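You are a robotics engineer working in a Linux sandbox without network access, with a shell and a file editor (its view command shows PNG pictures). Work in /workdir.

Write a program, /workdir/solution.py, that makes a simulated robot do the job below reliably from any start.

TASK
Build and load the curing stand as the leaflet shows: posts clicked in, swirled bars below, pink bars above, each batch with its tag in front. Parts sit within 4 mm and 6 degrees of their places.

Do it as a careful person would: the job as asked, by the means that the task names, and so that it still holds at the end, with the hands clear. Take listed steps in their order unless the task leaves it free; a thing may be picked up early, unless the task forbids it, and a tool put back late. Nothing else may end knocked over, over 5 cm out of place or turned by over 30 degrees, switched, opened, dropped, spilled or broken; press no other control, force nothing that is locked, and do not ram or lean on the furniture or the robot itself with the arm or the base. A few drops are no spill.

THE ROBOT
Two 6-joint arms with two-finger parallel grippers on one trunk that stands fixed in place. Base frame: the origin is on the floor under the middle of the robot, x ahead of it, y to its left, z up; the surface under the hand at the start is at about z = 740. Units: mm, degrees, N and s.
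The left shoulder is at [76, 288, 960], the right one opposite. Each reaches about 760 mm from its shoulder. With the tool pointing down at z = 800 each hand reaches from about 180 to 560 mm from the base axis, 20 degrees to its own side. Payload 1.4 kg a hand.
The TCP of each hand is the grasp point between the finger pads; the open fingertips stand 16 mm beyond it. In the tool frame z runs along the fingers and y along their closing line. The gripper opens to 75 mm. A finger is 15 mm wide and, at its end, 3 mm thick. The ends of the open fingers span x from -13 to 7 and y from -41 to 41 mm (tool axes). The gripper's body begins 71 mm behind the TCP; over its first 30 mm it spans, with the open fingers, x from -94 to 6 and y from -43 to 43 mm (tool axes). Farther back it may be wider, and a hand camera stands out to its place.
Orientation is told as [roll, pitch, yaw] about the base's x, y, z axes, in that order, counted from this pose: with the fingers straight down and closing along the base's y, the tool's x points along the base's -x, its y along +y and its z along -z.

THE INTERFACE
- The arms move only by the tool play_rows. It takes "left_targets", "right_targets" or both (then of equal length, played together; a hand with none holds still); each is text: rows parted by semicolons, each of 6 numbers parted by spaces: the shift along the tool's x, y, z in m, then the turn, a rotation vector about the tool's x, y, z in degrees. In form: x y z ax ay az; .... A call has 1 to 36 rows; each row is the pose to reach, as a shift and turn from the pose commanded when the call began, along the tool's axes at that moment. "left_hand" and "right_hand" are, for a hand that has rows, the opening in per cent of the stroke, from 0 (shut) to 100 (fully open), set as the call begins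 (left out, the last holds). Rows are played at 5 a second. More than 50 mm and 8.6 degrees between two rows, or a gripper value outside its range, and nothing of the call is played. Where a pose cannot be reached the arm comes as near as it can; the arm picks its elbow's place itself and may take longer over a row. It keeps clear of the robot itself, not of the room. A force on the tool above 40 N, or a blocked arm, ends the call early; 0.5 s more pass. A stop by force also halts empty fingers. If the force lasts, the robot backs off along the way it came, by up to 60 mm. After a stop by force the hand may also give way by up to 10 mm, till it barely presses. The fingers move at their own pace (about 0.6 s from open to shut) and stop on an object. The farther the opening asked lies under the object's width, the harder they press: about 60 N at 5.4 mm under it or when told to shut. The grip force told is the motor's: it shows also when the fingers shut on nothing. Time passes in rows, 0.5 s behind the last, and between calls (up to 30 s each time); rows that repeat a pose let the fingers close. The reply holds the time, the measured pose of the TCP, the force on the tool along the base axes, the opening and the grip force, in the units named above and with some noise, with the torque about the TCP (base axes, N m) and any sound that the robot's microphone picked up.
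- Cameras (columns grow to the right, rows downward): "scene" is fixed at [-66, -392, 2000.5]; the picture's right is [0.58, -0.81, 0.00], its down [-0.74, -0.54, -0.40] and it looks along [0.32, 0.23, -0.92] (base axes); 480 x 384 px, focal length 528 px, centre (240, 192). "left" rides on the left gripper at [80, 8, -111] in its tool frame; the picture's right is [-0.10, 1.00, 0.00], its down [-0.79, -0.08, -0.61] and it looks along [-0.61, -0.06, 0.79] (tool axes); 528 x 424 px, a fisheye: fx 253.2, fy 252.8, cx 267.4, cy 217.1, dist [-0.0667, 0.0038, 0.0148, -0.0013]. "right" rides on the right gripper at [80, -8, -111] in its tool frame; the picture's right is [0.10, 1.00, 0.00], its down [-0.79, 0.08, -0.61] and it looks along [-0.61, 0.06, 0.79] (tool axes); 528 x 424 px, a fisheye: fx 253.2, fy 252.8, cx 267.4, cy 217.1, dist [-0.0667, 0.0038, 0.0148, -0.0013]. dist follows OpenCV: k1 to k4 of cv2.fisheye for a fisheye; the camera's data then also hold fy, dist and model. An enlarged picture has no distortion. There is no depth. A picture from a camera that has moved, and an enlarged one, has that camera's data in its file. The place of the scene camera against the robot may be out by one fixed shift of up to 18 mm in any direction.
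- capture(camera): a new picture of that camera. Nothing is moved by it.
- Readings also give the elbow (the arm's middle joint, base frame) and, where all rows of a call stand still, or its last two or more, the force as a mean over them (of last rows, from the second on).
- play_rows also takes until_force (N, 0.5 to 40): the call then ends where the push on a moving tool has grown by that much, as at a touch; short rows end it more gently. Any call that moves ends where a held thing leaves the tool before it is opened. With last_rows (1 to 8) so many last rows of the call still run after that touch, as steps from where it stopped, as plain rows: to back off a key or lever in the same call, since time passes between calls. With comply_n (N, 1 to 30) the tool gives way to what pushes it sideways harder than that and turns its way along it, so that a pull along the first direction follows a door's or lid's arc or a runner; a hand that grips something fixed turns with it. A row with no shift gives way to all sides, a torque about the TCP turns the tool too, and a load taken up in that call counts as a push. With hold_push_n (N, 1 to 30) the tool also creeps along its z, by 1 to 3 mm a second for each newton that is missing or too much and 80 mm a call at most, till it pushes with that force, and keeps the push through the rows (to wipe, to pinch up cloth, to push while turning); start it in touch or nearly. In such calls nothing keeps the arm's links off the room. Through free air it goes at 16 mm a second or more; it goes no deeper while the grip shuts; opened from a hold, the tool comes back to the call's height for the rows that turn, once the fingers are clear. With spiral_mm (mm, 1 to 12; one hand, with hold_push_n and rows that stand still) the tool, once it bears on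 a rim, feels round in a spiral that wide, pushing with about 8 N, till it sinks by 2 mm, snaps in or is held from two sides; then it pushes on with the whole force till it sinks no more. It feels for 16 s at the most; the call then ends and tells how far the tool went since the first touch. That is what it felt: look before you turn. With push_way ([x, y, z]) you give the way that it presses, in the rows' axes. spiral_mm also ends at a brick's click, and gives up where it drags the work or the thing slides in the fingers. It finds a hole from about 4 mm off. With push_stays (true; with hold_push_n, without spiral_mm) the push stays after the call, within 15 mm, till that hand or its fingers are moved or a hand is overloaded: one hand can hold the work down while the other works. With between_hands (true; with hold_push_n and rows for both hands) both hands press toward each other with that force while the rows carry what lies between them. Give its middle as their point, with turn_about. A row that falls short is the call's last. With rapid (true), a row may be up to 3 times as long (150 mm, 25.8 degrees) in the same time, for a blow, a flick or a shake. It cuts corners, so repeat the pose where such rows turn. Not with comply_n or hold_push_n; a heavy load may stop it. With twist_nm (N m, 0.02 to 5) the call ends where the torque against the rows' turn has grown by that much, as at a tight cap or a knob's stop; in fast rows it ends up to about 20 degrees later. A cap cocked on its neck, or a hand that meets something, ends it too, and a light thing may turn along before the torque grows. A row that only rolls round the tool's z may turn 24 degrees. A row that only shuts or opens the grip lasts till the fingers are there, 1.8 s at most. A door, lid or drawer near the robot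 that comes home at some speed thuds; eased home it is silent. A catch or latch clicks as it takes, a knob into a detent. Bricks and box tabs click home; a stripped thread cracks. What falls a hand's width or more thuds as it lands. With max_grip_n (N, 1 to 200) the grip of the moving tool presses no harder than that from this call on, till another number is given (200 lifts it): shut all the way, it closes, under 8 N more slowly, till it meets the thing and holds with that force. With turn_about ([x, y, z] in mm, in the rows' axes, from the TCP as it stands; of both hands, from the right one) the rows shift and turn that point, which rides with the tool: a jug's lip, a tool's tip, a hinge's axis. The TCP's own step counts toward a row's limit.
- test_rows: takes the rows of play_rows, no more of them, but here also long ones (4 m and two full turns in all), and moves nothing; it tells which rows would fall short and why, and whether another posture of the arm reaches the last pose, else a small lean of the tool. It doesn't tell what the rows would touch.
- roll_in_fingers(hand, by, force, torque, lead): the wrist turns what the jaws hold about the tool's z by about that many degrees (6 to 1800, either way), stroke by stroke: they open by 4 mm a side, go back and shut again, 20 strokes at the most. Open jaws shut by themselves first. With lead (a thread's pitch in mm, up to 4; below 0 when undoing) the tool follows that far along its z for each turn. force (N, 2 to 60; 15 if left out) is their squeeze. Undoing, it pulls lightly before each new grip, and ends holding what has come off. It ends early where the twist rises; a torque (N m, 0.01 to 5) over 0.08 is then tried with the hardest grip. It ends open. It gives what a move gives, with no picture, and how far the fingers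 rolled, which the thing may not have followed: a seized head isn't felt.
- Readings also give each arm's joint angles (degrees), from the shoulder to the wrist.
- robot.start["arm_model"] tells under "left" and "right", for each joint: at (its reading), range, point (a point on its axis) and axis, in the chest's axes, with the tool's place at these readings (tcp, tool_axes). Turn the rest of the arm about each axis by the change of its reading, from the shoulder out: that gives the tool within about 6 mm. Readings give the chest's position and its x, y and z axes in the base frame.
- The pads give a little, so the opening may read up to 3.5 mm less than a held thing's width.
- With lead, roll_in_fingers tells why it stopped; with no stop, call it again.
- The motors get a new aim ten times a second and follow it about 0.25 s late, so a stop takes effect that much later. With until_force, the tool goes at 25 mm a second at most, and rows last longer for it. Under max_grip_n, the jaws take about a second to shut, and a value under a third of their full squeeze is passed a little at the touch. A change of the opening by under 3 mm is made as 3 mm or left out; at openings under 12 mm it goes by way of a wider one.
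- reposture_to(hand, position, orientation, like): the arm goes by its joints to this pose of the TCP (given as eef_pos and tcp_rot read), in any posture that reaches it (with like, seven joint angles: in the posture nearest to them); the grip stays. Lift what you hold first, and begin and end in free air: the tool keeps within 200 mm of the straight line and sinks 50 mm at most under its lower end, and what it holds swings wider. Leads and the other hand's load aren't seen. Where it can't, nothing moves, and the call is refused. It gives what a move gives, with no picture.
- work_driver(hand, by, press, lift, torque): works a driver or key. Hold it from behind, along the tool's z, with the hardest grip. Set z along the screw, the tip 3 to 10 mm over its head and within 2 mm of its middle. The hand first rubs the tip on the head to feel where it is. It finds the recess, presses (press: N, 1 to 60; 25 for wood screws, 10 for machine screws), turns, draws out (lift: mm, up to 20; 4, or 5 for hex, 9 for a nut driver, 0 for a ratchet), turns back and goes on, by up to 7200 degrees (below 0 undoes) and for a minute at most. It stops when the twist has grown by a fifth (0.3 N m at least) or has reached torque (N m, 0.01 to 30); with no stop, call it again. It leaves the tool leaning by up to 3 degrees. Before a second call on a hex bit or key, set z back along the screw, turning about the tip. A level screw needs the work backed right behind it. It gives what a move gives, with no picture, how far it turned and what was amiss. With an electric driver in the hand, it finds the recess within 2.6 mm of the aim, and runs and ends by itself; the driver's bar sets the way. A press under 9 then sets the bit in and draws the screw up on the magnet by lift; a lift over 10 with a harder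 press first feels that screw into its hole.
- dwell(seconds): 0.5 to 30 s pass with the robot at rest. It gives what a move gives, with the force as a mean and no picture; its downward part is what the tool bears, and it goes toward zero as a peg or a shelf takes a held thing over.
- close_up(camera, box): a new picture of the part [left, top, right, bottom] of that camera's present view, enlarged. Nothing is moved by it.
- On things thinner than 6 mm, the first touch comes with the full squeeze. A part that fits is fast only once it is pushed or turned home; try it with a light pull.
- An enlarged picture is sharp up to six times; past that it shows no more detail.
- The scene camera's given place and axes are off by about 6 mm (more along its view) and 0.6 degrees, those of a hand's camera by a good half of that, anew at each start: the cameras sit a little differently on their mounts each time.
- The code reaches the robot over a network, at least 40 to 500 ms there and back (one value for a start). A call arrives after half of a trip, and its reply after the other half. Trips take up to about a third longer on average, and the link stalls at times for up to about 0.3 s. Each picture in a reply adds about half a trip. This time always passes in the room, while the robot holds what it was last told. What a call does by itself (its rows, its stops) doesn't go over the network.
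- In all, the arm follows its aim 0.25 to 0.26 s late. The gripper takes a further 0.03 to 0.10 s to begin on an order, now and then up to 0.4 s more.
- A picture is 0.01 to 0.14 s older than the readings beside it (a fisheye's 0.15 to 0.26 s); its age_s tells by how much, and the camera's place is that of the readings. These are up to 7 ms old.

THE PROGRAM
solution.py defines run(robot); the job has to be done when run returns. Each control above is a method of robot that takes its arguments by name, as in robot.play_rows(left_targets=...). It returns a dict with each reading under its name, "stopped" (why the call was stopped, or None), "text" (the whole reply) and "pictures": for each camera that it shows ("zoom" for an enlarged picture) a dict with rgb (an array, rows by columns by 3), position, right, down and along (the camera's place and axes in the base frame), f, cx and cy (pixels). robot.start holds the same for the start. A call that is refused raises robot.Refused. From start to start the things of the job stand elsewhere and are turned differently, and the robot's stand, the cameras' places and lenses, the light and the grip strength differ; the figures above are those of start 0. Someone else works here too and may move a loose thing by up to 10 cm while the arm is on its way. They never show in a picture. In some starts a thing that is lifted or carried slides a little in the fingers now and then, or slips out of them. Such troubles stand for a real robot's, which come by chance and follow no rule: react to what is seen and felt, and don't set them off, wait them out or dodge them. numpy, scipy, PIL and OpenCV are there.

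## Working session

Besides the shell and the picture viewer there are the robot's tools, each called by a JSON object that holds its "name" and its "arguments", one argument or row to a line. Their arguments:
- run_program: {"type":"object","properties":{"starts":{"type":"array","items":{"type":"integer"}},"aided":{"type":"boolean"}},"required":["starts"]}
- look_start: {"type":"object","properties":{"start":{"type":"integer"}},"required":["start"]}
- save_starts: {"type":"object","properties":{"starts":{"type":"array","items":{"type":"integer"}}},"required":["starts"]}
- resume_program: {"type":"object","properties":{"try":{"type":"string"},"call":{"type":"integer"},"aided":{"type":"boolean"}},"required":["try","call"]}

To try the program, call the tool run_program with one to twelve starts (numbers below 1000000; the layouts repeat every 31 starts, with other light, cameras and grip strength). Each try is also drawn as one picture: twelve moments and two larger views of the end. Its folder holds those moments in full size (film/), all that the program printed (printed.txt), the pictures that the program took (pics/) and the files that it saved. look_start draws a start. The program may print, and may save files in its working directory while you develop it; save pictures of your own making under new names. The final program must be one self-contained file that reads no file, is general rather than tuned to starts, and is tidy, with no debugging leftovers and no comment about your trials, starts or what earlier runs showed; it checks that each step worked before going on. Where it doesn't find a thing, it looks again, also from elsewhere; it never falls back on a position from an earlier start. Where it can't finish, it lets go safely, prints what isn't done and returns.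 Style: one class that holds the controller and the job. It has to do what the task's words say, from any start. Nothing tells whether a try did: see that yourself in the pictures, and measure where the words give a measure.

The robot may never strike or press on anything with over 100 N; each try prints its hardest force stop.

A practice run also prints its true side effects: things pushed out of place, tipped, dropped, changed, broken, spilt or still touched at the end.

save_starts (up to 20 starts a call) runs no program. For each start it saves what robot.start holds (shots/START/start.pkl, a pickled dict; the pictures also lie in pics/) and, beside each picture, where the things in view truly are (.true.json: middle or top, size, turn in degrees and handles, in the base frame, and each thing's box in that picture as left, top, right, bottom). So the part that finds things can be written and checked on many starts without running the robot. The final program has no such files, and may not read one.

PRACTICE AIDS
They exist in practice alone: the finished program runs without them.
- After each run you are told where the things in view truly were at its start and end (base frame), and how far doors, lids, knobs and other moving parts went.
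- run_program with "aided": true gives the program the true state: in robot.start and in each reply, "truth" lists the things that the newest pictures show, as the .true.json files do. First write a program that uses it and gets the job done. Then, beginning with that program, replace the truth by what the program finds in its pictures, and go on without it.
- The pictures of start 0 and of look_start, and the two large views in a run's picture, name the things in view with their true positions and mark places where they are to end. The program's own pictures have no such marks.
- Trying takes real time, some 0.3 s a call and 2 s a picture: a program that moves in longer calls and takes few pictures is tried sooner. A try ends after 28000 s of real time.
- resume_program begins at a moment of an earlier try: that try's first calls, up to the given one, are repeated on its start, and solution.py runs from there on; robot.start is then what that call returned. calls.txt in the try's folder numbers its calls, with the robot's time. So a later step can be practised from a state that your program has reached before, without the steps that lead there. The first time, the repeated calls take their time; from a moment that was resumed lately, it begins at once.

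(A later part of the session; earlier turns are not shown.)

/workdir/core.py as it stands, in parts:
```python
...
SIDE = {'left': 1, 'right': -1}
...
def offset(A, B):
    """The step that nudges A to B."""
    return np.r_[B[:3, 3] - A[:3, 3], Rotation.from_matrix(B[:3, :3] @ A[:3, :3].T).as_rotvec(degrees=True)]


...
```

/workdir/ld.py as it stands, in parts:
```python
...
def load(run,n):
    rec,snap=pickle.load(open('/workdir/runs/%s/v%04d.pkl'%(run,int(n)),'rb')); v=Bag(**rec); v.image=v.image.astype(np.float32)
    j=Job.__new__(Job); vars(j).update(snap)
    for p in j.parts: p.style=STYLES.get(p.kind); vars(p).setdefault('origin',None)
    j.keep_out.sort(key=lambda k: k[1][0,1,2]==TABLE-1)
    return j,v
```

View /workdir/v/m.jpg

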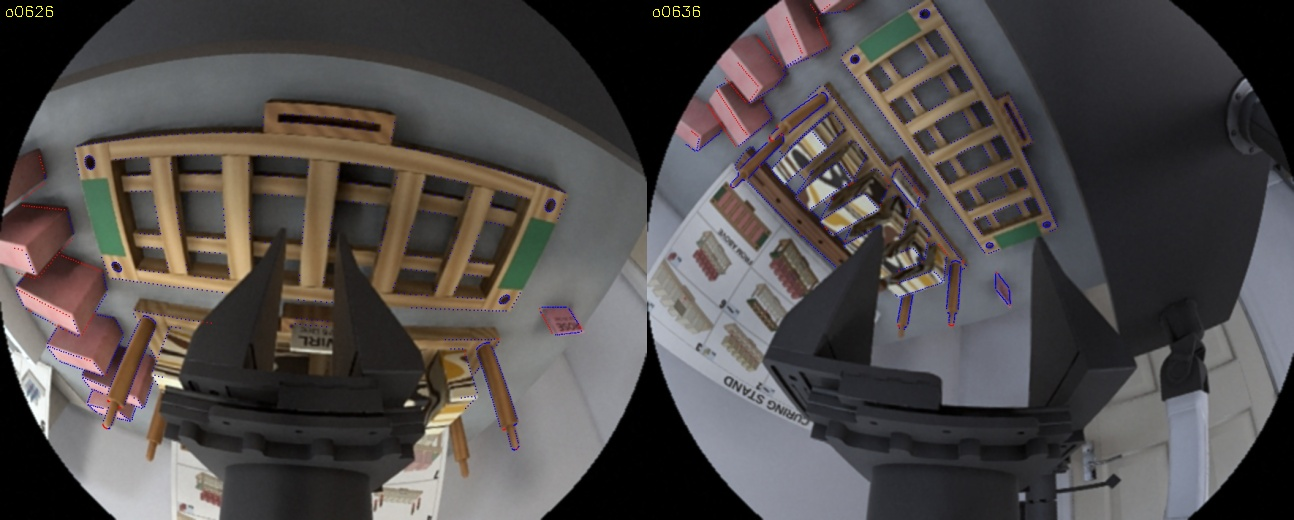

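```bash
cd /workdir && cat fb.py | head -20; cat ld.py; cat > tcal.py <<'EOF'
import glob,pickle,sys
from core import *
import core,dev
for d in sorted(glob.glob('runs/061_start*')+glob.glob('runs/058_start*')+glob.glob('runs/051_start*')):
    f=sorted(glob.glob(d+'/ck*'))[0]; s=pickle.load(open(f,'rb'))
    s=s if isinstance(s,dict) else vars(s)
    print(d[5:], *[np.round(offset(s['nominal_mount'][h],s['mount'][h]),1) for h in SIDE])
EOF
python3 tcal.py 2>&1 | sed 's/  */ /g'
```

```text
import sys,pickle,time; sys.path.insert(0,'/workdir')
from ld import *
def ck(p):
    j=Job.__new__(Job); vars(j).update(pickle.load(open('/workdir/runs/'+p+'.pkl','rb'))); [(vars(p).setdefault('failed',[]),vars(p).setdefault('origin',None),setattr(p,'style',STYLES.get(p.kind))) for p in j.parts]; j.keep_out.sort(key=lambda k: k[1][0,1,2]==TABLE-1); return j
if __name__=='__main__':
  for p,kind in (('039_start99/ck0664_trouble','pink bar'),('039_start95/ck0164_swirled_bar','swirled bar')):
    j=ck(p); log=[]; j.note=lambda *w: log.append(w)
    bar=[b for b in j.of_kind(kind) if not b.done][0]; T0=bar.T.copy(); print(p,T0[:3,3],heading(T0))
    for h in SIDE: print(h,offset(j.read_pose(h,pose(T0[:3,3],DOWN)),pose(T0[:3,3],DOWN)))
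    for yaw in (-110,-90,-70):
        out=[]
        for x in (173,177,181,186):
            j.set_at(bar,j.table,pose((x,*T0[1:3,3]),rz(yaw))); t=time.time()
            pl=j.next_bar(j.green if kind=='pink bar' else j.bottom,kind)
            w=log[-1] if pl else None
            out.append('%d:'%x+('%s t%.0f l%d %s o%d s%.1f'%(w[3][0],w[8],w[10],w[12].round(),w[14],w[16]) if pl else 'NONE')+' (%.0fs)'%(time.time()-t))
        print(yaw,' | '.join(out),flush=True)
import sys,pickle; sys.path.insert(0,'/workdir')
import numpy as np,cv2,core
from core import *
np.set_printoptions(precision=2,suppress=True,linewidth=200)
def load(run,n):
    rec,snap=pickle.load(open('/workdir/runs/%s/v%04d.pkl'%(run,int(n)),'rb')); v=Bag(**rec); v.image=v.image.astype(np.float32)
    j=Job.__new__(Job); vars(j).update(snap)
    for p in j.parts: p.style=STYLES.get(p.kind); vars(p).setdefault('origin',None)
    j.keep_out.sort(key=lambda k: k[1][0,1,2]==TABLE-1)
    return j,v
051_start134 [-2. -2. 3.6 0.1 -0.1 0.1] [ 3.9 -2. -8.3 0.2 0.1 0.2]
051_start136 [-0.3 -2.2 0.9 -0.2 0.1 0.2] [ 0. -1.5 -0.5 -0.1 0.1 0.1]
051_start139 [-2.6 2.7 5.9 -0.3 0.1 0. ] [-4.7 -1.8 7.6 0.1 0.3 -0. ]
051_start142 [ 0.1 -0.6 -4.2 0. 0. -0.1] [ 0.3 -1. 2.5 -0.2 0.2 0.1]
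051_start155 [ 4. -0.7 -1.8 -0.1 -0.1 -0. ] [-2.2 -0.6 1.8 0.1 0.1 -0. ]
051_start156 [ 0.1 -0.1 2.5 0.1 0. -0.1] [-7.3 -0.1 6.5 0.1 0.1 0. ]
051_start157 [-6. 0.4 5.5 -0.2 0. 0.1] [-2.2 -0.6 -0.7 -0.1 -0. 0.1]
051_start158 [-3.7 -0.9 -5.4 0. -0.1 0.1] [-4.6 -4.2 6.1 0.2 0.1 0.1]
051_start159 [-5.7 -0.3 4.7 -0.1 0. 0.1] [-0.4 -0.6 0.1 0. 0.4 -0. ]
051_start160 [ 0.5 2.6 1.1 -0.3 0.2 0.1] [-0.8 1.5 -0.4 -0. -0.1 0. ]
051_start161 [ 1.9 0. -0.4 -0.1 -0.1 0.2] [-4.7 4.1 4.3 -0.2 -0.1 -0.2]
051_start162 [ 1.1 0.7 1.6 0.2 -0. -0. ] [ 1. 0.7 -4.1 -0. 0. 0.1]
058_start165 [-0. 1.4 -4.4 -0.1 -0.3 -0. ] [ 1.2 -0.2 -4.2 -0.1 -0. -0. ]
058_start166 [ 0.4 0.5 0.7 -0.1 -0. -0.1] [-3.8 1.8 2.2 -0.1 0. 0. ]
058_start167 [-3.8 -2. 4.7 -0.1 0.1 -0. ] [-1.3 -1.1 -1.4 -0.2 0.1 0.3]
058_start168 [ 2.5 0.4 -5.6 -0.3 -0.1 0.1] [ 0.2 -0.8 -5.8 0. -0. 0. ]
058_start169 [-1.8 2.8 0.3 -0.4 -0.2 0.1] [-3.2 0.5 2.1 -0. -0.1 -0.1]
058_start170 [ 4.4 -1. 0.6 -0.1 0. 0. ] [-1.2 0.5 0.6 0. -0.1 -0.1]
058_start171 [ 0.3 1.7 -2.2 0. 0. -0.1] [-3.4 0.5 4.1 0.2 0.1 -0.2]
058_start172 [-5.7 -0.5 2.5 -0.1 -0.2 0.1] [-4.6 1. 2.8 -0. 0.1 -0. ]
058_start173 [-0.7 0.2 -0.1 0. -0.1 0. ] [ 3.8 -1.3 -3.5 -0.1 0. 0.1]
058_start174 [-2.7 2.2 -1. -0.1 -0.2 -0.1] [-1.3 -1.9 -2.4 -0.1 0.1 0.1]
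058_start186 [ 0.5 0.1 2.6 -0.1 0.1 -0. ] [-3.4 -0.9 8.2 -0.3 0. 0.2]
058_start187 [ 0.5 -0.1 0.3 -0. 0.3 -0. ] [ 0.4 -1.5 -4.7 0.2 0.2 -0.1]
061_start188 [-2.5 -1.2 1.5 -0.2 -0.1 0.2] [ 1.5 -2. -2.2 0.1 0.2 -0. ]
061_start20 [-0.6 2.4 3.3 -0.3 0.1 -0. ] [ 1.7 -0.2 -2.9 0.1 -0. -0. ]
061_start21 [-2.1 1.9 2.2 -0. 0.1 0.1] [-0.5 2.4 0.4 0.3 0.2 -0.4]
061_start22 [ 1.7 -0.5 -6.1 0.1 0.1 0.1] [ 2.8 -2.9 -1.3 0.1 0. -0.1]
061_start23 [-0.5 -4.3 0. 0.1 0.2 0. ] [-2. -0.1 2.3 0.2 0.1 -0.1]
061_start24 [-0.8 -2.9 -3.4 -0.1 -0.1 0.2] [ 2.5 3.3 -1. -0.4 -0. -0.2]
061_start25 [-3.6 -0.8 1.6 -0.2 0.1 0.1] [ 4.4 1.8 -2.1 0.1 0.1 -0.1]
061_start26 [-3.7 1.1 4.6 -0.3 -0.2 0.1] [-0.9 -0.1 -3. 0.1 -0.1 0.1]
061_start27 [ 1.5 0.9 -3.2 -0. 0. -0.1] [-0.9 -1.1 0.4 0.2 -0.1 -0.2]
061_start28 [ 2.3 2.3 -5.2 -0.2 -0. -0. ] [-1.4 2. 0.3 0.2 -0. -0.3]
061_start29 [-3.4 -0.8 0.2 0.3 -0.1 -0.1] [ 6.7 3.9 -12.7 0. -0.1 -0.3]
061_start30 [ 3.3 0.8 -5.5 -0.1 0. -0.1] [-6.3 1.9 3.2 0.1 0.1 -0.1]
```

```bash
cd /workdir; wc -l parts/*; cat parts/a_geometry.py parts/b_models.py
```

```text
   133 parts/a_geometry.py
   356 parts/b_models.py
   465 parts/c_seeing.py
   256 parts/d_moving.py
   169 parts/e_job.py
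   597 parts/f_job.py
  1976 total
"""Builds and loads the soap curing stand in the leaflet's order.

The hand cameras fit outline models of the parts.  A Kalman filter learns from these fits how far
each arm truly is from its readings, and every part is steered to its seat by sight.
Units are mm, degrees and N; poses are 4 x 4 matrices in the base frame.
"""
import re
from collections import Counter
from contextlib import suppress
from functools import lru_cache
from itertools import islice, product
from types import SimpleNamespace as Bag

import cv2
import numpy as np
from scipy.spatial.transform import Rotation

TABLE = 740.0
SIDE = {'left': 1, 'right': -1}
DOWN = np.diag([-1.0, 1.0, -1.0])
JOINT_LOW, JOINT_HIGH = np.array([-120, -60, 30, -86, -84, -115]), np.array([120, 110, 165, 86, 84, 115])


# ---------------------------------------------------------------- poses and arm geometry

def rx(a):
    c, s = np.cos(np.radians(a)), np.sin(np.radians(a))
    return np.array([[1, 0, 0], [0, c, -s], [0, s, c]])


def ry(a):
    c, s = np.cos(np.radians(a)), np.sin(np.radians(a))
    return np.array([[c, 0, s], [0, 1, 0], [-s, 0, c]])


def rz(a):
    c, s = np.cos(np.radians(a)), np.sin(np.radians(a))
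    return np.array([[c, -s, 0], [s, c, 0], [0, 0, 1]])


def pose(p=(0, 0, 0), R=np.eye(3)):
    T = np.eye(4)
    T[:3, :3], T[:3, 3] = R, p
    return T


def inv(T):
    return pose(-T[:3, :3].T @ T[:3, 3], T[:3, :3].T)


def apply(T, points):
    return np.asarray(points, float) @ T[:3, :3].T + T[:3, 3]


def nudged(T, step):
    """T shifted, and turned about its own origin, by a step given in the outer frame's axes."""
    return pose(T[:3, 3] + step[:3], Rotation.from_rotvec(step[3:], degrees=True).as_matrix() @ T[:3, :3])


def offset(A, B):
    """The step that nudges A to B."""
    return np.r_[B[:3, 3] - A[:3, 3], Rotation.from_matrix(B[:3, :3] @ A[:3, :3].T).as_rotvec(degrees=True)]


def riding(arm):
    """The matrix that turns a body's step into the step of a point at arm from its origin."""
    rows = np.eye(6)
    rows[:3, 3:] = np.radians(np.cross(arm, np.eye(3)))
    return rows


def raised(T, height):
    return pose((0, 0, height)) @ T


def heading(T):
    return np.degrees(np.arctan2(T[1, 0], T[0, 0]))


def unit(v):
    return v / (np.linalg.norm(v, axis=-1, keepdims=True) + 1e-12)


def tool_turn(yaw=0.0, tilt=0.0):
    """Fingers down, then swung ahead by tilt about their closing line, then turned by yaw."""
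    return rz(yaw) @ ry(-tilt) @ DOWN


def shoulder(hand):
    return np.array([60.0, 300.0 * SIDE[hand], 960.0])


def chain(hand, q):
    """The tool's pose and the Jacobian (mm and degrees per degree) at the six joint angles q."""
    A = rz(q[0])
    B = A @ ry(q[1])
    C = B @ ry(q[2] - 90)
    D = C @ ry(q[3] - 90)
    R = D @ rx(q[4]) @ rz(q[5]) @ DOWN
    links = [shoulder(hand), A @ [20, 0, 0], B @ [0, 0, 264], C @ [245, 0, 60], D @ [0, 0, -74], np.zeros(3)]
    points = np.cumsum(links, 0)
    tcp = points[-1] + R @ [44, 0, 166.3]
    axes = np.array([A[:, 2], A[:, 1], A[:, 1], A[:, 1], D[:, 0], -R[:, 2]])
    return pose(tcp, R), np.c_[np.radians(np.cross(axes, tcp - points)), axes].T


def joints(hand, T, least_bend=0.0):
    """The joint angles that bring the tool to T, or as near as an arm with that bend at the elbow comes."""
    R = T[:3, :3]
    wrist = T[:3, 3] - R @ [44, 0, 166.3] - shoulder(hand)
    swing = np.degrees(np.arctan2(wrist[1], wrist[0]))
    M = rz(-swing) @ R @ DOWN
    pitch = np.degrees(np.arctan2(M[0, 2], M[2, 2]))
    v = rz(-swing) @ wrist + ry(pitch) @ [0, 0, 74] - [20, 0, 0]
    upper, fore = 264.0, np.hypot(245, 60)
    bend = np.arccos(np.clip((v[0] ** 2 + v[2] ** 2 - upper ** 2 - fore ** 2) / (2 * upper * fore), -1, 1))
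    bend = max(bend, np.radians(least_bend))
    lift = np.degrees(np.arctan2(v[0], v[2]) - np.arctan2(fore * np.sin(bend), upper + fore * np.cos(bend)))
    elbow = np.degrees(bend + np.arctan2(60, 245))
    return np.array([swing, lift, elbow, pitch + 180 - lift - elbow,
                     np.degrees(np.arcsin(-M[1, 2])), np.degrees(np.arctan2(M[1, 0], M[1, 1]))])


def friction(q):
    """Degrees by which each joint trails its command; the shoulder's share grows with its load."""
    reach = 20 + 264 * np.sin(np.radians(q[1])) + 252 * np.sin(np.radians(q[1] + q[2] - 14))
    return np.array([0.36, 0.25 + 0.0026 * reach, 0.9, 0.78, 0.68, 0.6])


def joint_margin(q):
    """Degrees left to the nearest end of a joint's useful range; those of a nearly straight elbow count half."""
    return min(((q - JOINT_LOW) / [1, 1, 2, 1, 1, 1]).min(), (JOINT_HIGH - q).min())


# ---------------------------------------------------------------- shapes of the parts

# Weights under which an outline is a step down from inside to outside: for red, green, blue and for a step of any colour.
WOOD, DARK_WOOD, PINK = (1.2, 0.3, -1.0, 0), (1.0, -0.9, -0.6, 0), (1.0, -2.0, 1.0, 0.35)
BRIGHT, DARK, ANY = (0.4, 0.4, 0.2, 0), (-0.4, -0.4, -0.2, 0), (0, 0, 0, 1.0)

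# A shelf's origin is under the middle of its frame; y runs along it and the tag holder is at -x.
SHELF_TOP, POCKET_FLOOR = 17.0, 8.0
POCKETS = 48.0 * (np.arange(6) - 2.5)
HOLES = [(44.0 * i, 156.0 * j) for i in (1, -1) for j in (1, -1)]
SLOT_X, SLOT_FLOOR = -65.5, 5.0
# Bars, tags and the rack have their origin in the middle; half sizes:
BAR, TAG, RACK = np.array([41.5, 14.0, 30.0]), np.array([1.5, 25.0, 18.0]), np.array([20.0, 170.0, 9.0])
RACK_POSTS, RACK_TAGS = (-75.0, -25.0, 25.0, 75.0), (-135.0, 135.0)
# A post's origin is the middle of its lower shoulder.
POST_RADIUS, POST_BODY, PEG_RADIUS, TIP_RADIUS, PEG_UP, PEG_DOWN = 8.0, 86.0, 4.0, 3.4, 23.5, 11.0


def inside(points, T, boxes, grow=0.0):
    """Which points lie in one of the boxes of a body at T."""
    local = apply(inv(T), points)[:, None]
    return ((local > boxes[:, 0] - grow) & (local < boxes[:, 1] + grow)).all(2).any(1)


def solids(bodies):
    """The boxes of bodies, each given as (pose, boxes), by their middles, axes and half sizes."""
    rows = [(apply(T, (low + high) / 2), T[:3, :3], (high - low) / 2) for T, boxes in bodies for low, high in boxes]
    return tuple(map(np.array, zip(*rows)))


def gap(points, obstacles, enough=20.0):
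    """How far the points stay from the solids; below zero inside one."""
    middles, axes, halves = obstacles
    span = np.einsum('nij,nj->ni', np.abs(axes), halves) + enough
    near = ((middles + span > points.min(0)) & (middles - span < points.max(0))).all(1)
    if not near.any():
        return enough
    points = points[points[:, 2] < (middles + span)[near, 2].max()]
    beyond = np.abs((points - middles[near, None]) @ axes[near]) - halves[near, None]
    return np.maximum(np.maximum(beyond[..., 0], beyond[..., 1]), beyond[..., 2]).min(initial=enough)


def lattice(low, high, step):
    axes = [np.linspace(a, b, int(np.ceil((b - a) / step)) + 1) for a, b in zip(low, high)]
    return np.stack(np.meshgrid(*axes, indexing='ij'), -1).reshape(-1, 3)


def skin(low, high, step):
    points = lattice(low, high, step)
    return points[(np.isclose(points, low) | np.isclose(points, high)).any(1)]


def line(a, b, outward, colour, step=4.0):
    """Outline samples, a row each: point, tangent, outward direction, colour weights."""
    a, b = np.array(a, float), np.array(b, float)
    n = max(1, round(np.linalg.norm(b - a) / step))
    points = a + ((np.arange(n) + 0.5) / n)[:, None] * (b - a)
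    return np.c_[points, np.tile(np.r_[unit(b - a), outward, colour], (n, 1))]


def arc(centre, radius, angles, sense, colour):
    out = np.c_[np.cos(np.radians(angles)), np.sin(np.radians(angles)), 0 * angles]
    return np.c_[centre + radius * out, np.cross([0, 0, 1], out), sense * out, np.tile(colour, (len(out), 1))]


def shelf_outline(green):
    top, rows = SHELF_TOP, []
    for s in (-1, 1):
        rows += [line((57, 2 * s, top), (57, 168 * s, top), (1, 0, 0), WOOD),
                 line((-57, 36 * s, top), (-57, 168 * s, top), (-1, 0, 0), WOOD),
                 line((-72, 33 * s, top), (-59, 33 * s, top), (0, s, 0), WOOD),
                 line((-74, 0, top), (-74, 31 * s, top), (-1, 0, 0), WOOD),
                 line((SLOT_X + 2.15 * s, -24, top), (SLOT_X + 2.15 * s, 24, top), (-s, 0, 0), WOOD)]
        for a, b in ((-54, -34), (34, 54)) if green else ((-54, 54),):
            rows.append(line((a, 170 * s, top), (b, 170 * s, top), (0, s, 0), WOOD))
        if not green:
            rows.append(line((-41, 136 * s, top), (41, 136 * s, top), (0, -s, 0), WOOD))
        for y in POCKETS:
            rows.append(line((44 * s, y - 13, top), (44 * s, y + 13, top), (-s, 0, 0), WOOD))
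            rows += [line((23 * s + 6 * t, y - 10, 8), (23 * s + 6 * t, y + 10, 8), (t, 0, 0), WOOD) for t in (-1, 1)]
        for k, (a, b) in product(range(-2, 3), ((-41, -33), (-12, 12), (33, 41))):
            rows.append(line((a, 48 * k + 8 * s, 16.7), (b, 48 * k + 8 * s, 16.7), (0, s, 0), WOOD))
    rows += [arc((x, y, top), 4.8 if green else 4.4, np.arange(0.0, 360, 20), -1, WOOD) for x, y in HOLES]
    return np.vstack(rows)


def box_outline(half, eye, colour, crease, step, inset):
    """The edges of a box that show from eye, inset for their rounding; a crease steps down from the top to the side."""
    rows = []
    for along, si, sj in product(range(3), (-1, 1), (-1, 1)):
        i, j = [k for k in range(3) if k != along]
        ni, nj, t = si * np.eye(3)[i], sj * np.eye(3)[j], np.eye(3)[along]
        middle = (ni + nj) * (half - inset)
        facing = unit(eye - middle) @ np.c_[ni, nj]
        spacing = step / max(np.linalg.norm(np.cross(t, unit(eye - middle))), 0.15)
        ends = middle - t * max(half[along] - 2, 0.5), middle + t * max(half[along] - 2, 0.5)
        if facing.min() < 0 < facing.max():
            rows.append(line(*ends, ni + nj, colour, spacing))
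        elif facing.min() > 0.1 and crease is not None and j == 2:
            rows.append(line(*ends, ni - nj, crease, spacing))
    return np.vstack(rows)


def post_outline(eye):
    """Both shoulders, the sides, the flat end of the lower peg and the round end of the upper one."""
    toward, ball = np.degrees(np.arctan2(eye[1], eye[0])), np.array([0, 0, POST_BODY + PEG_UP - TIP_RADIUS])
    front = toward + np.arange(-60.0, 61, 10)
    rows = [arc((0, 0, 0), POST_RADIUS, front, 1, ANY), arc((0, 0, -PEG_DOWN), PEG_RADIUS, front, 1, ANY)]
    sides = (POST_RADIUS, 2, POST_BODY - 2), (PEG_RADIUS, -PEG_DOWN, -PEG_DOWN + 5), (TIP_RADIUS, POST_BODY + 6, ball[2])
    for s in (-1, 1):
        rows.append(arc((0, 0, POST_BODY), POST_RADIUS, toward + s * np.arange(130.0, 149, 3), 1, DARK))
        for radius, a, b in sides:
            out = rz(toward + s * np.degrees(np.arccos(min(1.0, radius / np.hypot(*eye[:2])))))[:, 0]
            rows.append(line(radius * out + [0, 0, a], radius * out + [0, 0, b], out, ANY, 2.5))
    facing = rz(toward) @ ry(np.degrees(np.arccos(unit(eye - ball)[2])))
    return np.vstack(rows + [placed(pose(ball, facing), arc(0, TIP_RADIUS, np.arange(120.0, 241, 7.5), 1, DARK))])


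def finger_outline(opening):
    rows, y = [], opening / 2
    for s in (-1, 1):
        rows += [line((6.0, s * (y + 2.45), 12), (6.3, s * (y + 6.5), -12), (0, s, 0), DARK, 1.5),
                 line((7.0, s * (y + 9.5), -22), (7.0, s * (y + 17.9), -42), (0, s, 0), DARK, 2),
                 line((-14.6, s * y, 6), (-30.4, s * y, -18), (0, -s, 0), DARK, 1.5),
                 line((4.4, s * (y + 0.7), 16), (4.4, s * (y + 2.0), 16), (0, 0, 1), DARK, 0.25)]
    return np.vstack(rows)


def hand_boxes(opening):
    """The gripper and its camera as boxes (low corner, high corner) in the tool frame."""
    steps = ((16, 0, -16, 4.5), (0, -16, -28, 7), (-16, -38, -45, 16), (-38, -50, -65, 22), (-50, -70, -94, 22))
    boxes = [((back, min(s * opening / 2, s * (opening / 2 + thick)), rear),
              (7, max(s * opening / 2, s * (opening / 2 + thick)), front))
             for front, rear, back, thick in steps for s in (-1, 1)]
    return np.array(boxes + [((-94, -45, -220), (7, 45, -60))], float)


@lru_cache(maxsize=64)
def hand_points(opening):
    """Points on the skin of the gripper, its camera and the wrist, in the tool frame."""
    points = [skin((-94, -45, -100), (7, 45, -66), 15), skin((-80, -36, -230), (-8, 36, -110), 40),
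              skin((66, -24, -130), (98, 24, -101), 13), skin((10, -15, -140), (60, 15, -110), 15)]
    for z, s in product((16, 8, 0, -10, -20, -30, -40, -50, -58), (-1, 1)):
        back = np.interp(-z, (-16, 38, 53, 58), (-9, -45, -70, -94))
        thick = np.interp(-z, (-16, 14, 50), (2.5, 6.8, 24.5))
        points += [lattice((back, s * y, z), (4.5 if z > 12 else 7, s * y, z), 10) for y in (opening / 2, opening / 2 + thick)]
    return np.vstack(points)


PAD = np.array([-5.0, 0.0, 6.0])        # the middle of the finger pads in the tool frame
# The trunk and the shoulders, which the arms keep out of by their readings.
TRUNK_FRONT = 165.0
TRUNK = np.array([((-300, -440, 0), (TRUNK_FRONT, 440, 857))], float)
SHOULDERS = np.array([((-50, 230, 856), (126, 370, 1060)), ((-50, -370, 856), (126, -230, 1060))], float)
ROBOT = solids([(np.eye(4), TRUNK), (np.eye(4), SHOULDERS)])
SHELF_BOXES = np.array(
    [((50.5 * s - 6.5, -136, 0), (50.5 * s + 6.5, 136, 17)) for s in (-1, 1)]
    + [((-57, 153 * s - 17, 0), (57, 153 * s + 17, 17)) for s in (-1, 1)]
    + [((23 * s - 6, -136, 0), (23 * s + 6, 136, 8)) for s in (-1, 1)]
    + [((-44, 48 * k - 8, 8), (44, 48 * k + 8, 16.7)) for k in range(-2, 3)] + [((-74, -33, 0), (-57, 33, 17))], float)
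SHELF_OUTLINE = {'bottom shelf': shelf_outline(False), 'green shelf': shelf_outline(True)}
SOAPS = ('swirled bar', 'pink bar')
# A fallen bar is a kind of its own, with z upward and y between the faces by which it can be taken.
POSTURES = {'': BAR, 'flat ': BAR[[0, 2, 1]], 'tall ': BAR[[2, 1, 0]]}
BOXES = {'bottom shelf': SHELF_BOXES, 'green shelf': SHELF_BOXES, 'rack': np.array([(-RACK, RACK)]),
         **{posture + soap: np.array([(-half, half)]) for soap in SOAPS for posture, half in POSTURES.items()},
         'swirl tag': np.array([(-TAG, TAG)]), 'rose tag': np.array([(-TAG, TAG)]),
         'post': np.array([((-7, -7, 0), (7, 7, POST_BODY)), ((-3, -3, -PEG_DOWN), (3, 3, POST_BODY + PEG_UP))], float)}
# For finding a way a post counts as thick up to its tip, so that it cannot slip between the hand's points.
HULLS = {**BOXES, 'post': np.array([((-7.5, -7.5, 0), (7.5, 7.5, POST_BODY + PEG_UP))])}


def plain(kind):
    """A kind without its posture."""
    return ' '.join(kind.split()[-2:])


def sunk(kind, T):
    """How far the lowest corner of a bar or a tag at T would lie under the table's top."""
    return TABLE - T[2, 3] + np.abs(T[2, :3]) @ BOXES[kind][0, 1]


def over_shelf(shelf, T):
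    return (np.abs(apply(inv(shelf), T[:3, 3])[:2]) < (57, 170)).all()


def intrusion(points, berth):
    """How far ahead points at the trunk's front have to go to keep a berth from it."""
    x, y, z = points.T
    near = (x > TRUNK_FRONT - 7) & (np.abs(y) < 445) & (z < 866)
    return TRUNK_FRONT + berth - x[near].min(initial=TRUNK_FRONT + berth)


def outline(kind, eye, enlarged=False):
    """The outline samples of a part as seen from eye, both in its own frame; a tag's crease shows only when enlarged."""
    if kind in SHELF_OUTLINE:
        return SHELF_OUTLINE[kind]
    if kind == 'post':
        return post_outline(eye)
    crease = ANY if enlarged else None
    return box_outline(BOXES[kind][0, 1], eye, *{
        'rack': (DARK_WOOD, None, 4, 0.15), 'pink bar': (PINK, BRIGHT, 3, 0.25), 'swirled bar': (ANY, ANY, 3, 0.3),
        'rose tag': (PINK, crease, 2, 0.15), 'swirl tag': (ANY, crease, 2, 0.15)}[plain(kind)])


def crosses(points, eye, boxes, grow, start=0.0):
    """Which sight lines from the points to the eye run through a box, from start mm along them on."""
    way = eye - points
    length = np.linalg.norm(way, axis=1)
    way = way / length[:, None]
    way[np.abs(way) < 1e-9] = 1e-9
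    hit = np.zeros(len(points), bool)
    for low, high in boxes:
        a, b = (low - grow - points) / way, (high + grow - points) / way
        enter, leave = np.minimum(a, b).max(1), np.maximum(a, b).min(1)
        hit |= (enter < leave) & (leave > start) & (enter < length)
    return hit


# ---------------------------------------------------------------- pictures

def project(lens, X):
    """Pixels of points given in the camera's frame."""
    x, y, z = X[..., 0], X[..., 1], X[..., 2]
    if lens.get('model') == 'fisheye':
        radius = np.hypot(x, y) + 1e-9
        angle = np.arctan2(radius, z)
        scale = angle * np.polyval(np.r_[lens['dist'][::-1], 1.0], angle ** 2) / radius
    else:
        scale = 1 / np.maximum(z, 1e-3)
    return np.stack([lens['cx'] + lens['f'] * x * scale, lens['cy'] + lens.get('fy', lens['f']) * y * scale], -1) - 0.5


def sample(image, pixels):
    pixels = np.clip(pixels, -1, 2000).astype(np.float32)
    return cv2.remap(image, pixels[..., 0], pixels[..., 1], cv2.INTER_LINEAR, borderMode=cv2.BORDER_REPLICATE)


def pixels_of(view, points):
    return project(view.lens, apply(inv(view.tool @ view.mount), points))


def in_picture(view, points):
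    X = apply(inv(view.tool @ view.mount), points)
    uv = project(view.lens, X)
    height, width = view.image.shape[:2]
    return (uv > 3).all(1) & (uv < [width - 4, height - 4]).all(1) & (unit(X)[:, 2] > np.cos(np.radians(61)))


def edge_steps(view, rows, reach):
    """Scans across each outline sample (base frame), reach pixels either way at every half pixel.

    Returns the colour steps met, and how each sample's place on its scan changes with its place in space."""
    X = rows[:, :3]
    uv = pixels_of(view, X)
    slope = np.stack([pixels_of(view, X + d) - uv for d in 0.01 * np.eye(3)], 1) / 0.01
    tangent = unit(np.einsum('nk,nkp->np', rows[:, 3:6], slope))
    normal = np.c_[-tangent[:, 1], tangent[:, 0]]
    normal *= np.where(np.einsum('nk,nkp,np->n', rows[:, 6:9], slope, normal) < 0, -1, 1)[:, None]
    across = uv[:, None] + np.arange(-reach - 1, reach + 1.01, 0.5)[None, :, None] * normal[:, None]
    profile = sum(sample(view.image, across + k * tangent[:, None]) for k in (-1, 0, 1)) / 3
    drop = profile[:, :-2] - profile[:, 2:]
    any_step = np.sqrt((drop ** 2).mean(2) + 1.5 * (drop[..., 0] - drop[..., 2]) ** 2)
    return np.einsum('nsc,nc->ns', np.dstack([drop, any_step]), rows[:, 9:]), np.einsum('nkp,np->nk', slope, normal)


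def peaks(steps):
    inner = steps[:, 1:-1]
    return np.where((inner >= steps[:, :-2]) & (inner >= steps[:, 2:]), np.maximum(inner, 0), 0)


def nearest_edges(steps):
    """How many pixels each sample lies outside its edge, and a weight for that finding."""
    peak, n = peaks(steps), np.arange(len(steps))
    reach = (peak.shape[1] - 1) / 4
    s = np.linspace(-reach, reach, peak.shape[1])
    best = np.argmax(np.sqrt(peak) * np.exp(-0.4 * (s / reach) ** 2), 1)
    before, here, after = (steps[n, best + k] for k in range(3))
    error = -s[best] - 0.5 * np.clip(0.5 * (before - after) / np.minimum(before - 2 * here + after, -1e-6), -1, 1)
    return error, np.clip((peak[n, best] - 3) / 6, 0, 1) / (1 + (3 * error / reach) ** 2)


def consensus(steps, J, cov):
    """The change, of those that cov allows, which lays most samples on edges; J gives pixels per change."""
    steps, J = steps[::len(J) // 300 + 1], J[::len(J) // 300 + 1]
    peak = peaks(steps)
    peak = np.pad(peak / (peak + 10), ((0, 0), (8, 8))).astype(np.float32)
    chance, root, n = np.random.default_rng(0), np.linalg.cholesky(cov), np.arange(len(J))
    best = np.zeros((1, len(cov)))
    for scale, blur, count in ((1.5, 5, 1500), (0.5, 4, 60), (0.25, 3, 40), (0.1, 2, 30), (0.04, 1.5, 20)):
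        s = np.arange(-12, 13)
        merit = np.max([np.roll(peak, k, 1) * w for k, w in zip(s, np.exp(-0.5 * (s / blur) ** 2))], 0)
        trials = np.r_[best, best.repeat(count, 0) + scale * chance.standard_normal((count * len(best), len(cov)))]
        place = np.clip(np.round(2 * trials @ (J @ root).T).astype(int) + peak.shape[1] // 2, 0, peak.shape[1] - 1)
        score = merit[n, place].mean(1) - 0.002 * (trials ** 2).sum(1)
        best = trials[np.argsort(-score)[:16]]
    return root @ best[0]


def improvement(steps, J, prior, so_far):
    """One robust Gauss-Newton step, and the covariance that it leaves."""
    error, weight = nearest_edges(steps)
    cov = np.linalg.inv(prior + J.T @ (J * weight[:, None]))
    return -cov @ (prior @ so_far + J.T @ (weight * error)), cov


def borne_out(steps):
    """How well each sample has an edge within about a pixel, from 0 to 1."""
    peak = peaks(steps)
    s = (np.arange(peak.shape[1]) - peak.shape[1] // 2) / 2
    return (np.clip((peak - 3) / 6, 0, 1) * np.clip(2 - np.abs(s), 0, 1)).max(1)


def lever(points, origin, gradient):
    """The gradient with respect to a step (shift and turn) of the body that carries the points."""
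    return np.c_[gradient, np.radians(np.cross(points - origin, gradient))]


def placed(T, rows):
    R = T[:3, :3].T
    return np.c_[apply(T, rows[:, :3]), rows[:, 3:6] @ R, rows[:, 6:9] @ R, rows[:, 9:]]


def softened(rgb):
    return cv2.GaussianBlur(rgb.astype(np.float32), (0, 0), 0.6)


def white_balance(rgb):
    """The gains under which the grey of table and floor reads 128."""
    dots = softened(rgb)[::4, ::4].reshape(-1, 3)
    dots = dots[(dots.mean(1) > 75) & (dots.max(1) < 250)]
    grey = np.median(dots, 0)
    for _ in range(3):
        tint = np.ptp(np.log(np.maximum(dots, 1) / grey), axis=1)
        grey = np.median(dots[tint < np.median(tint)], 0)
    return (128 / grey).astype(np.float32)


def unlike_table(colours):
    """From 0 for the table's plain grey to 1 for what is coloured, dark or white."""
    light = colours.mean(-1)
    coloured = np.ptp(colours, axis=-1) / (0.12 * light.clip(20)) - 0.5
    return np.clip(np.max([coloured, (85 - light) / 20, (light - 185) / 20], 0), 0, 1)


def soap_kind(colours):
    """Which soap has a top face of these colours, if any."""
    if len(colours) < 20:
        return None
    if (colours @ PINK[:3] > 0.07 * colours.mean(1)).mean() > 0.6:
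        return 'pink bar'
    if (colours @ [1, 0, -1] > 20).mean() > 0.35 and colours.mean(1).std() > 18:
        return 'swirled bar'
    return None
```

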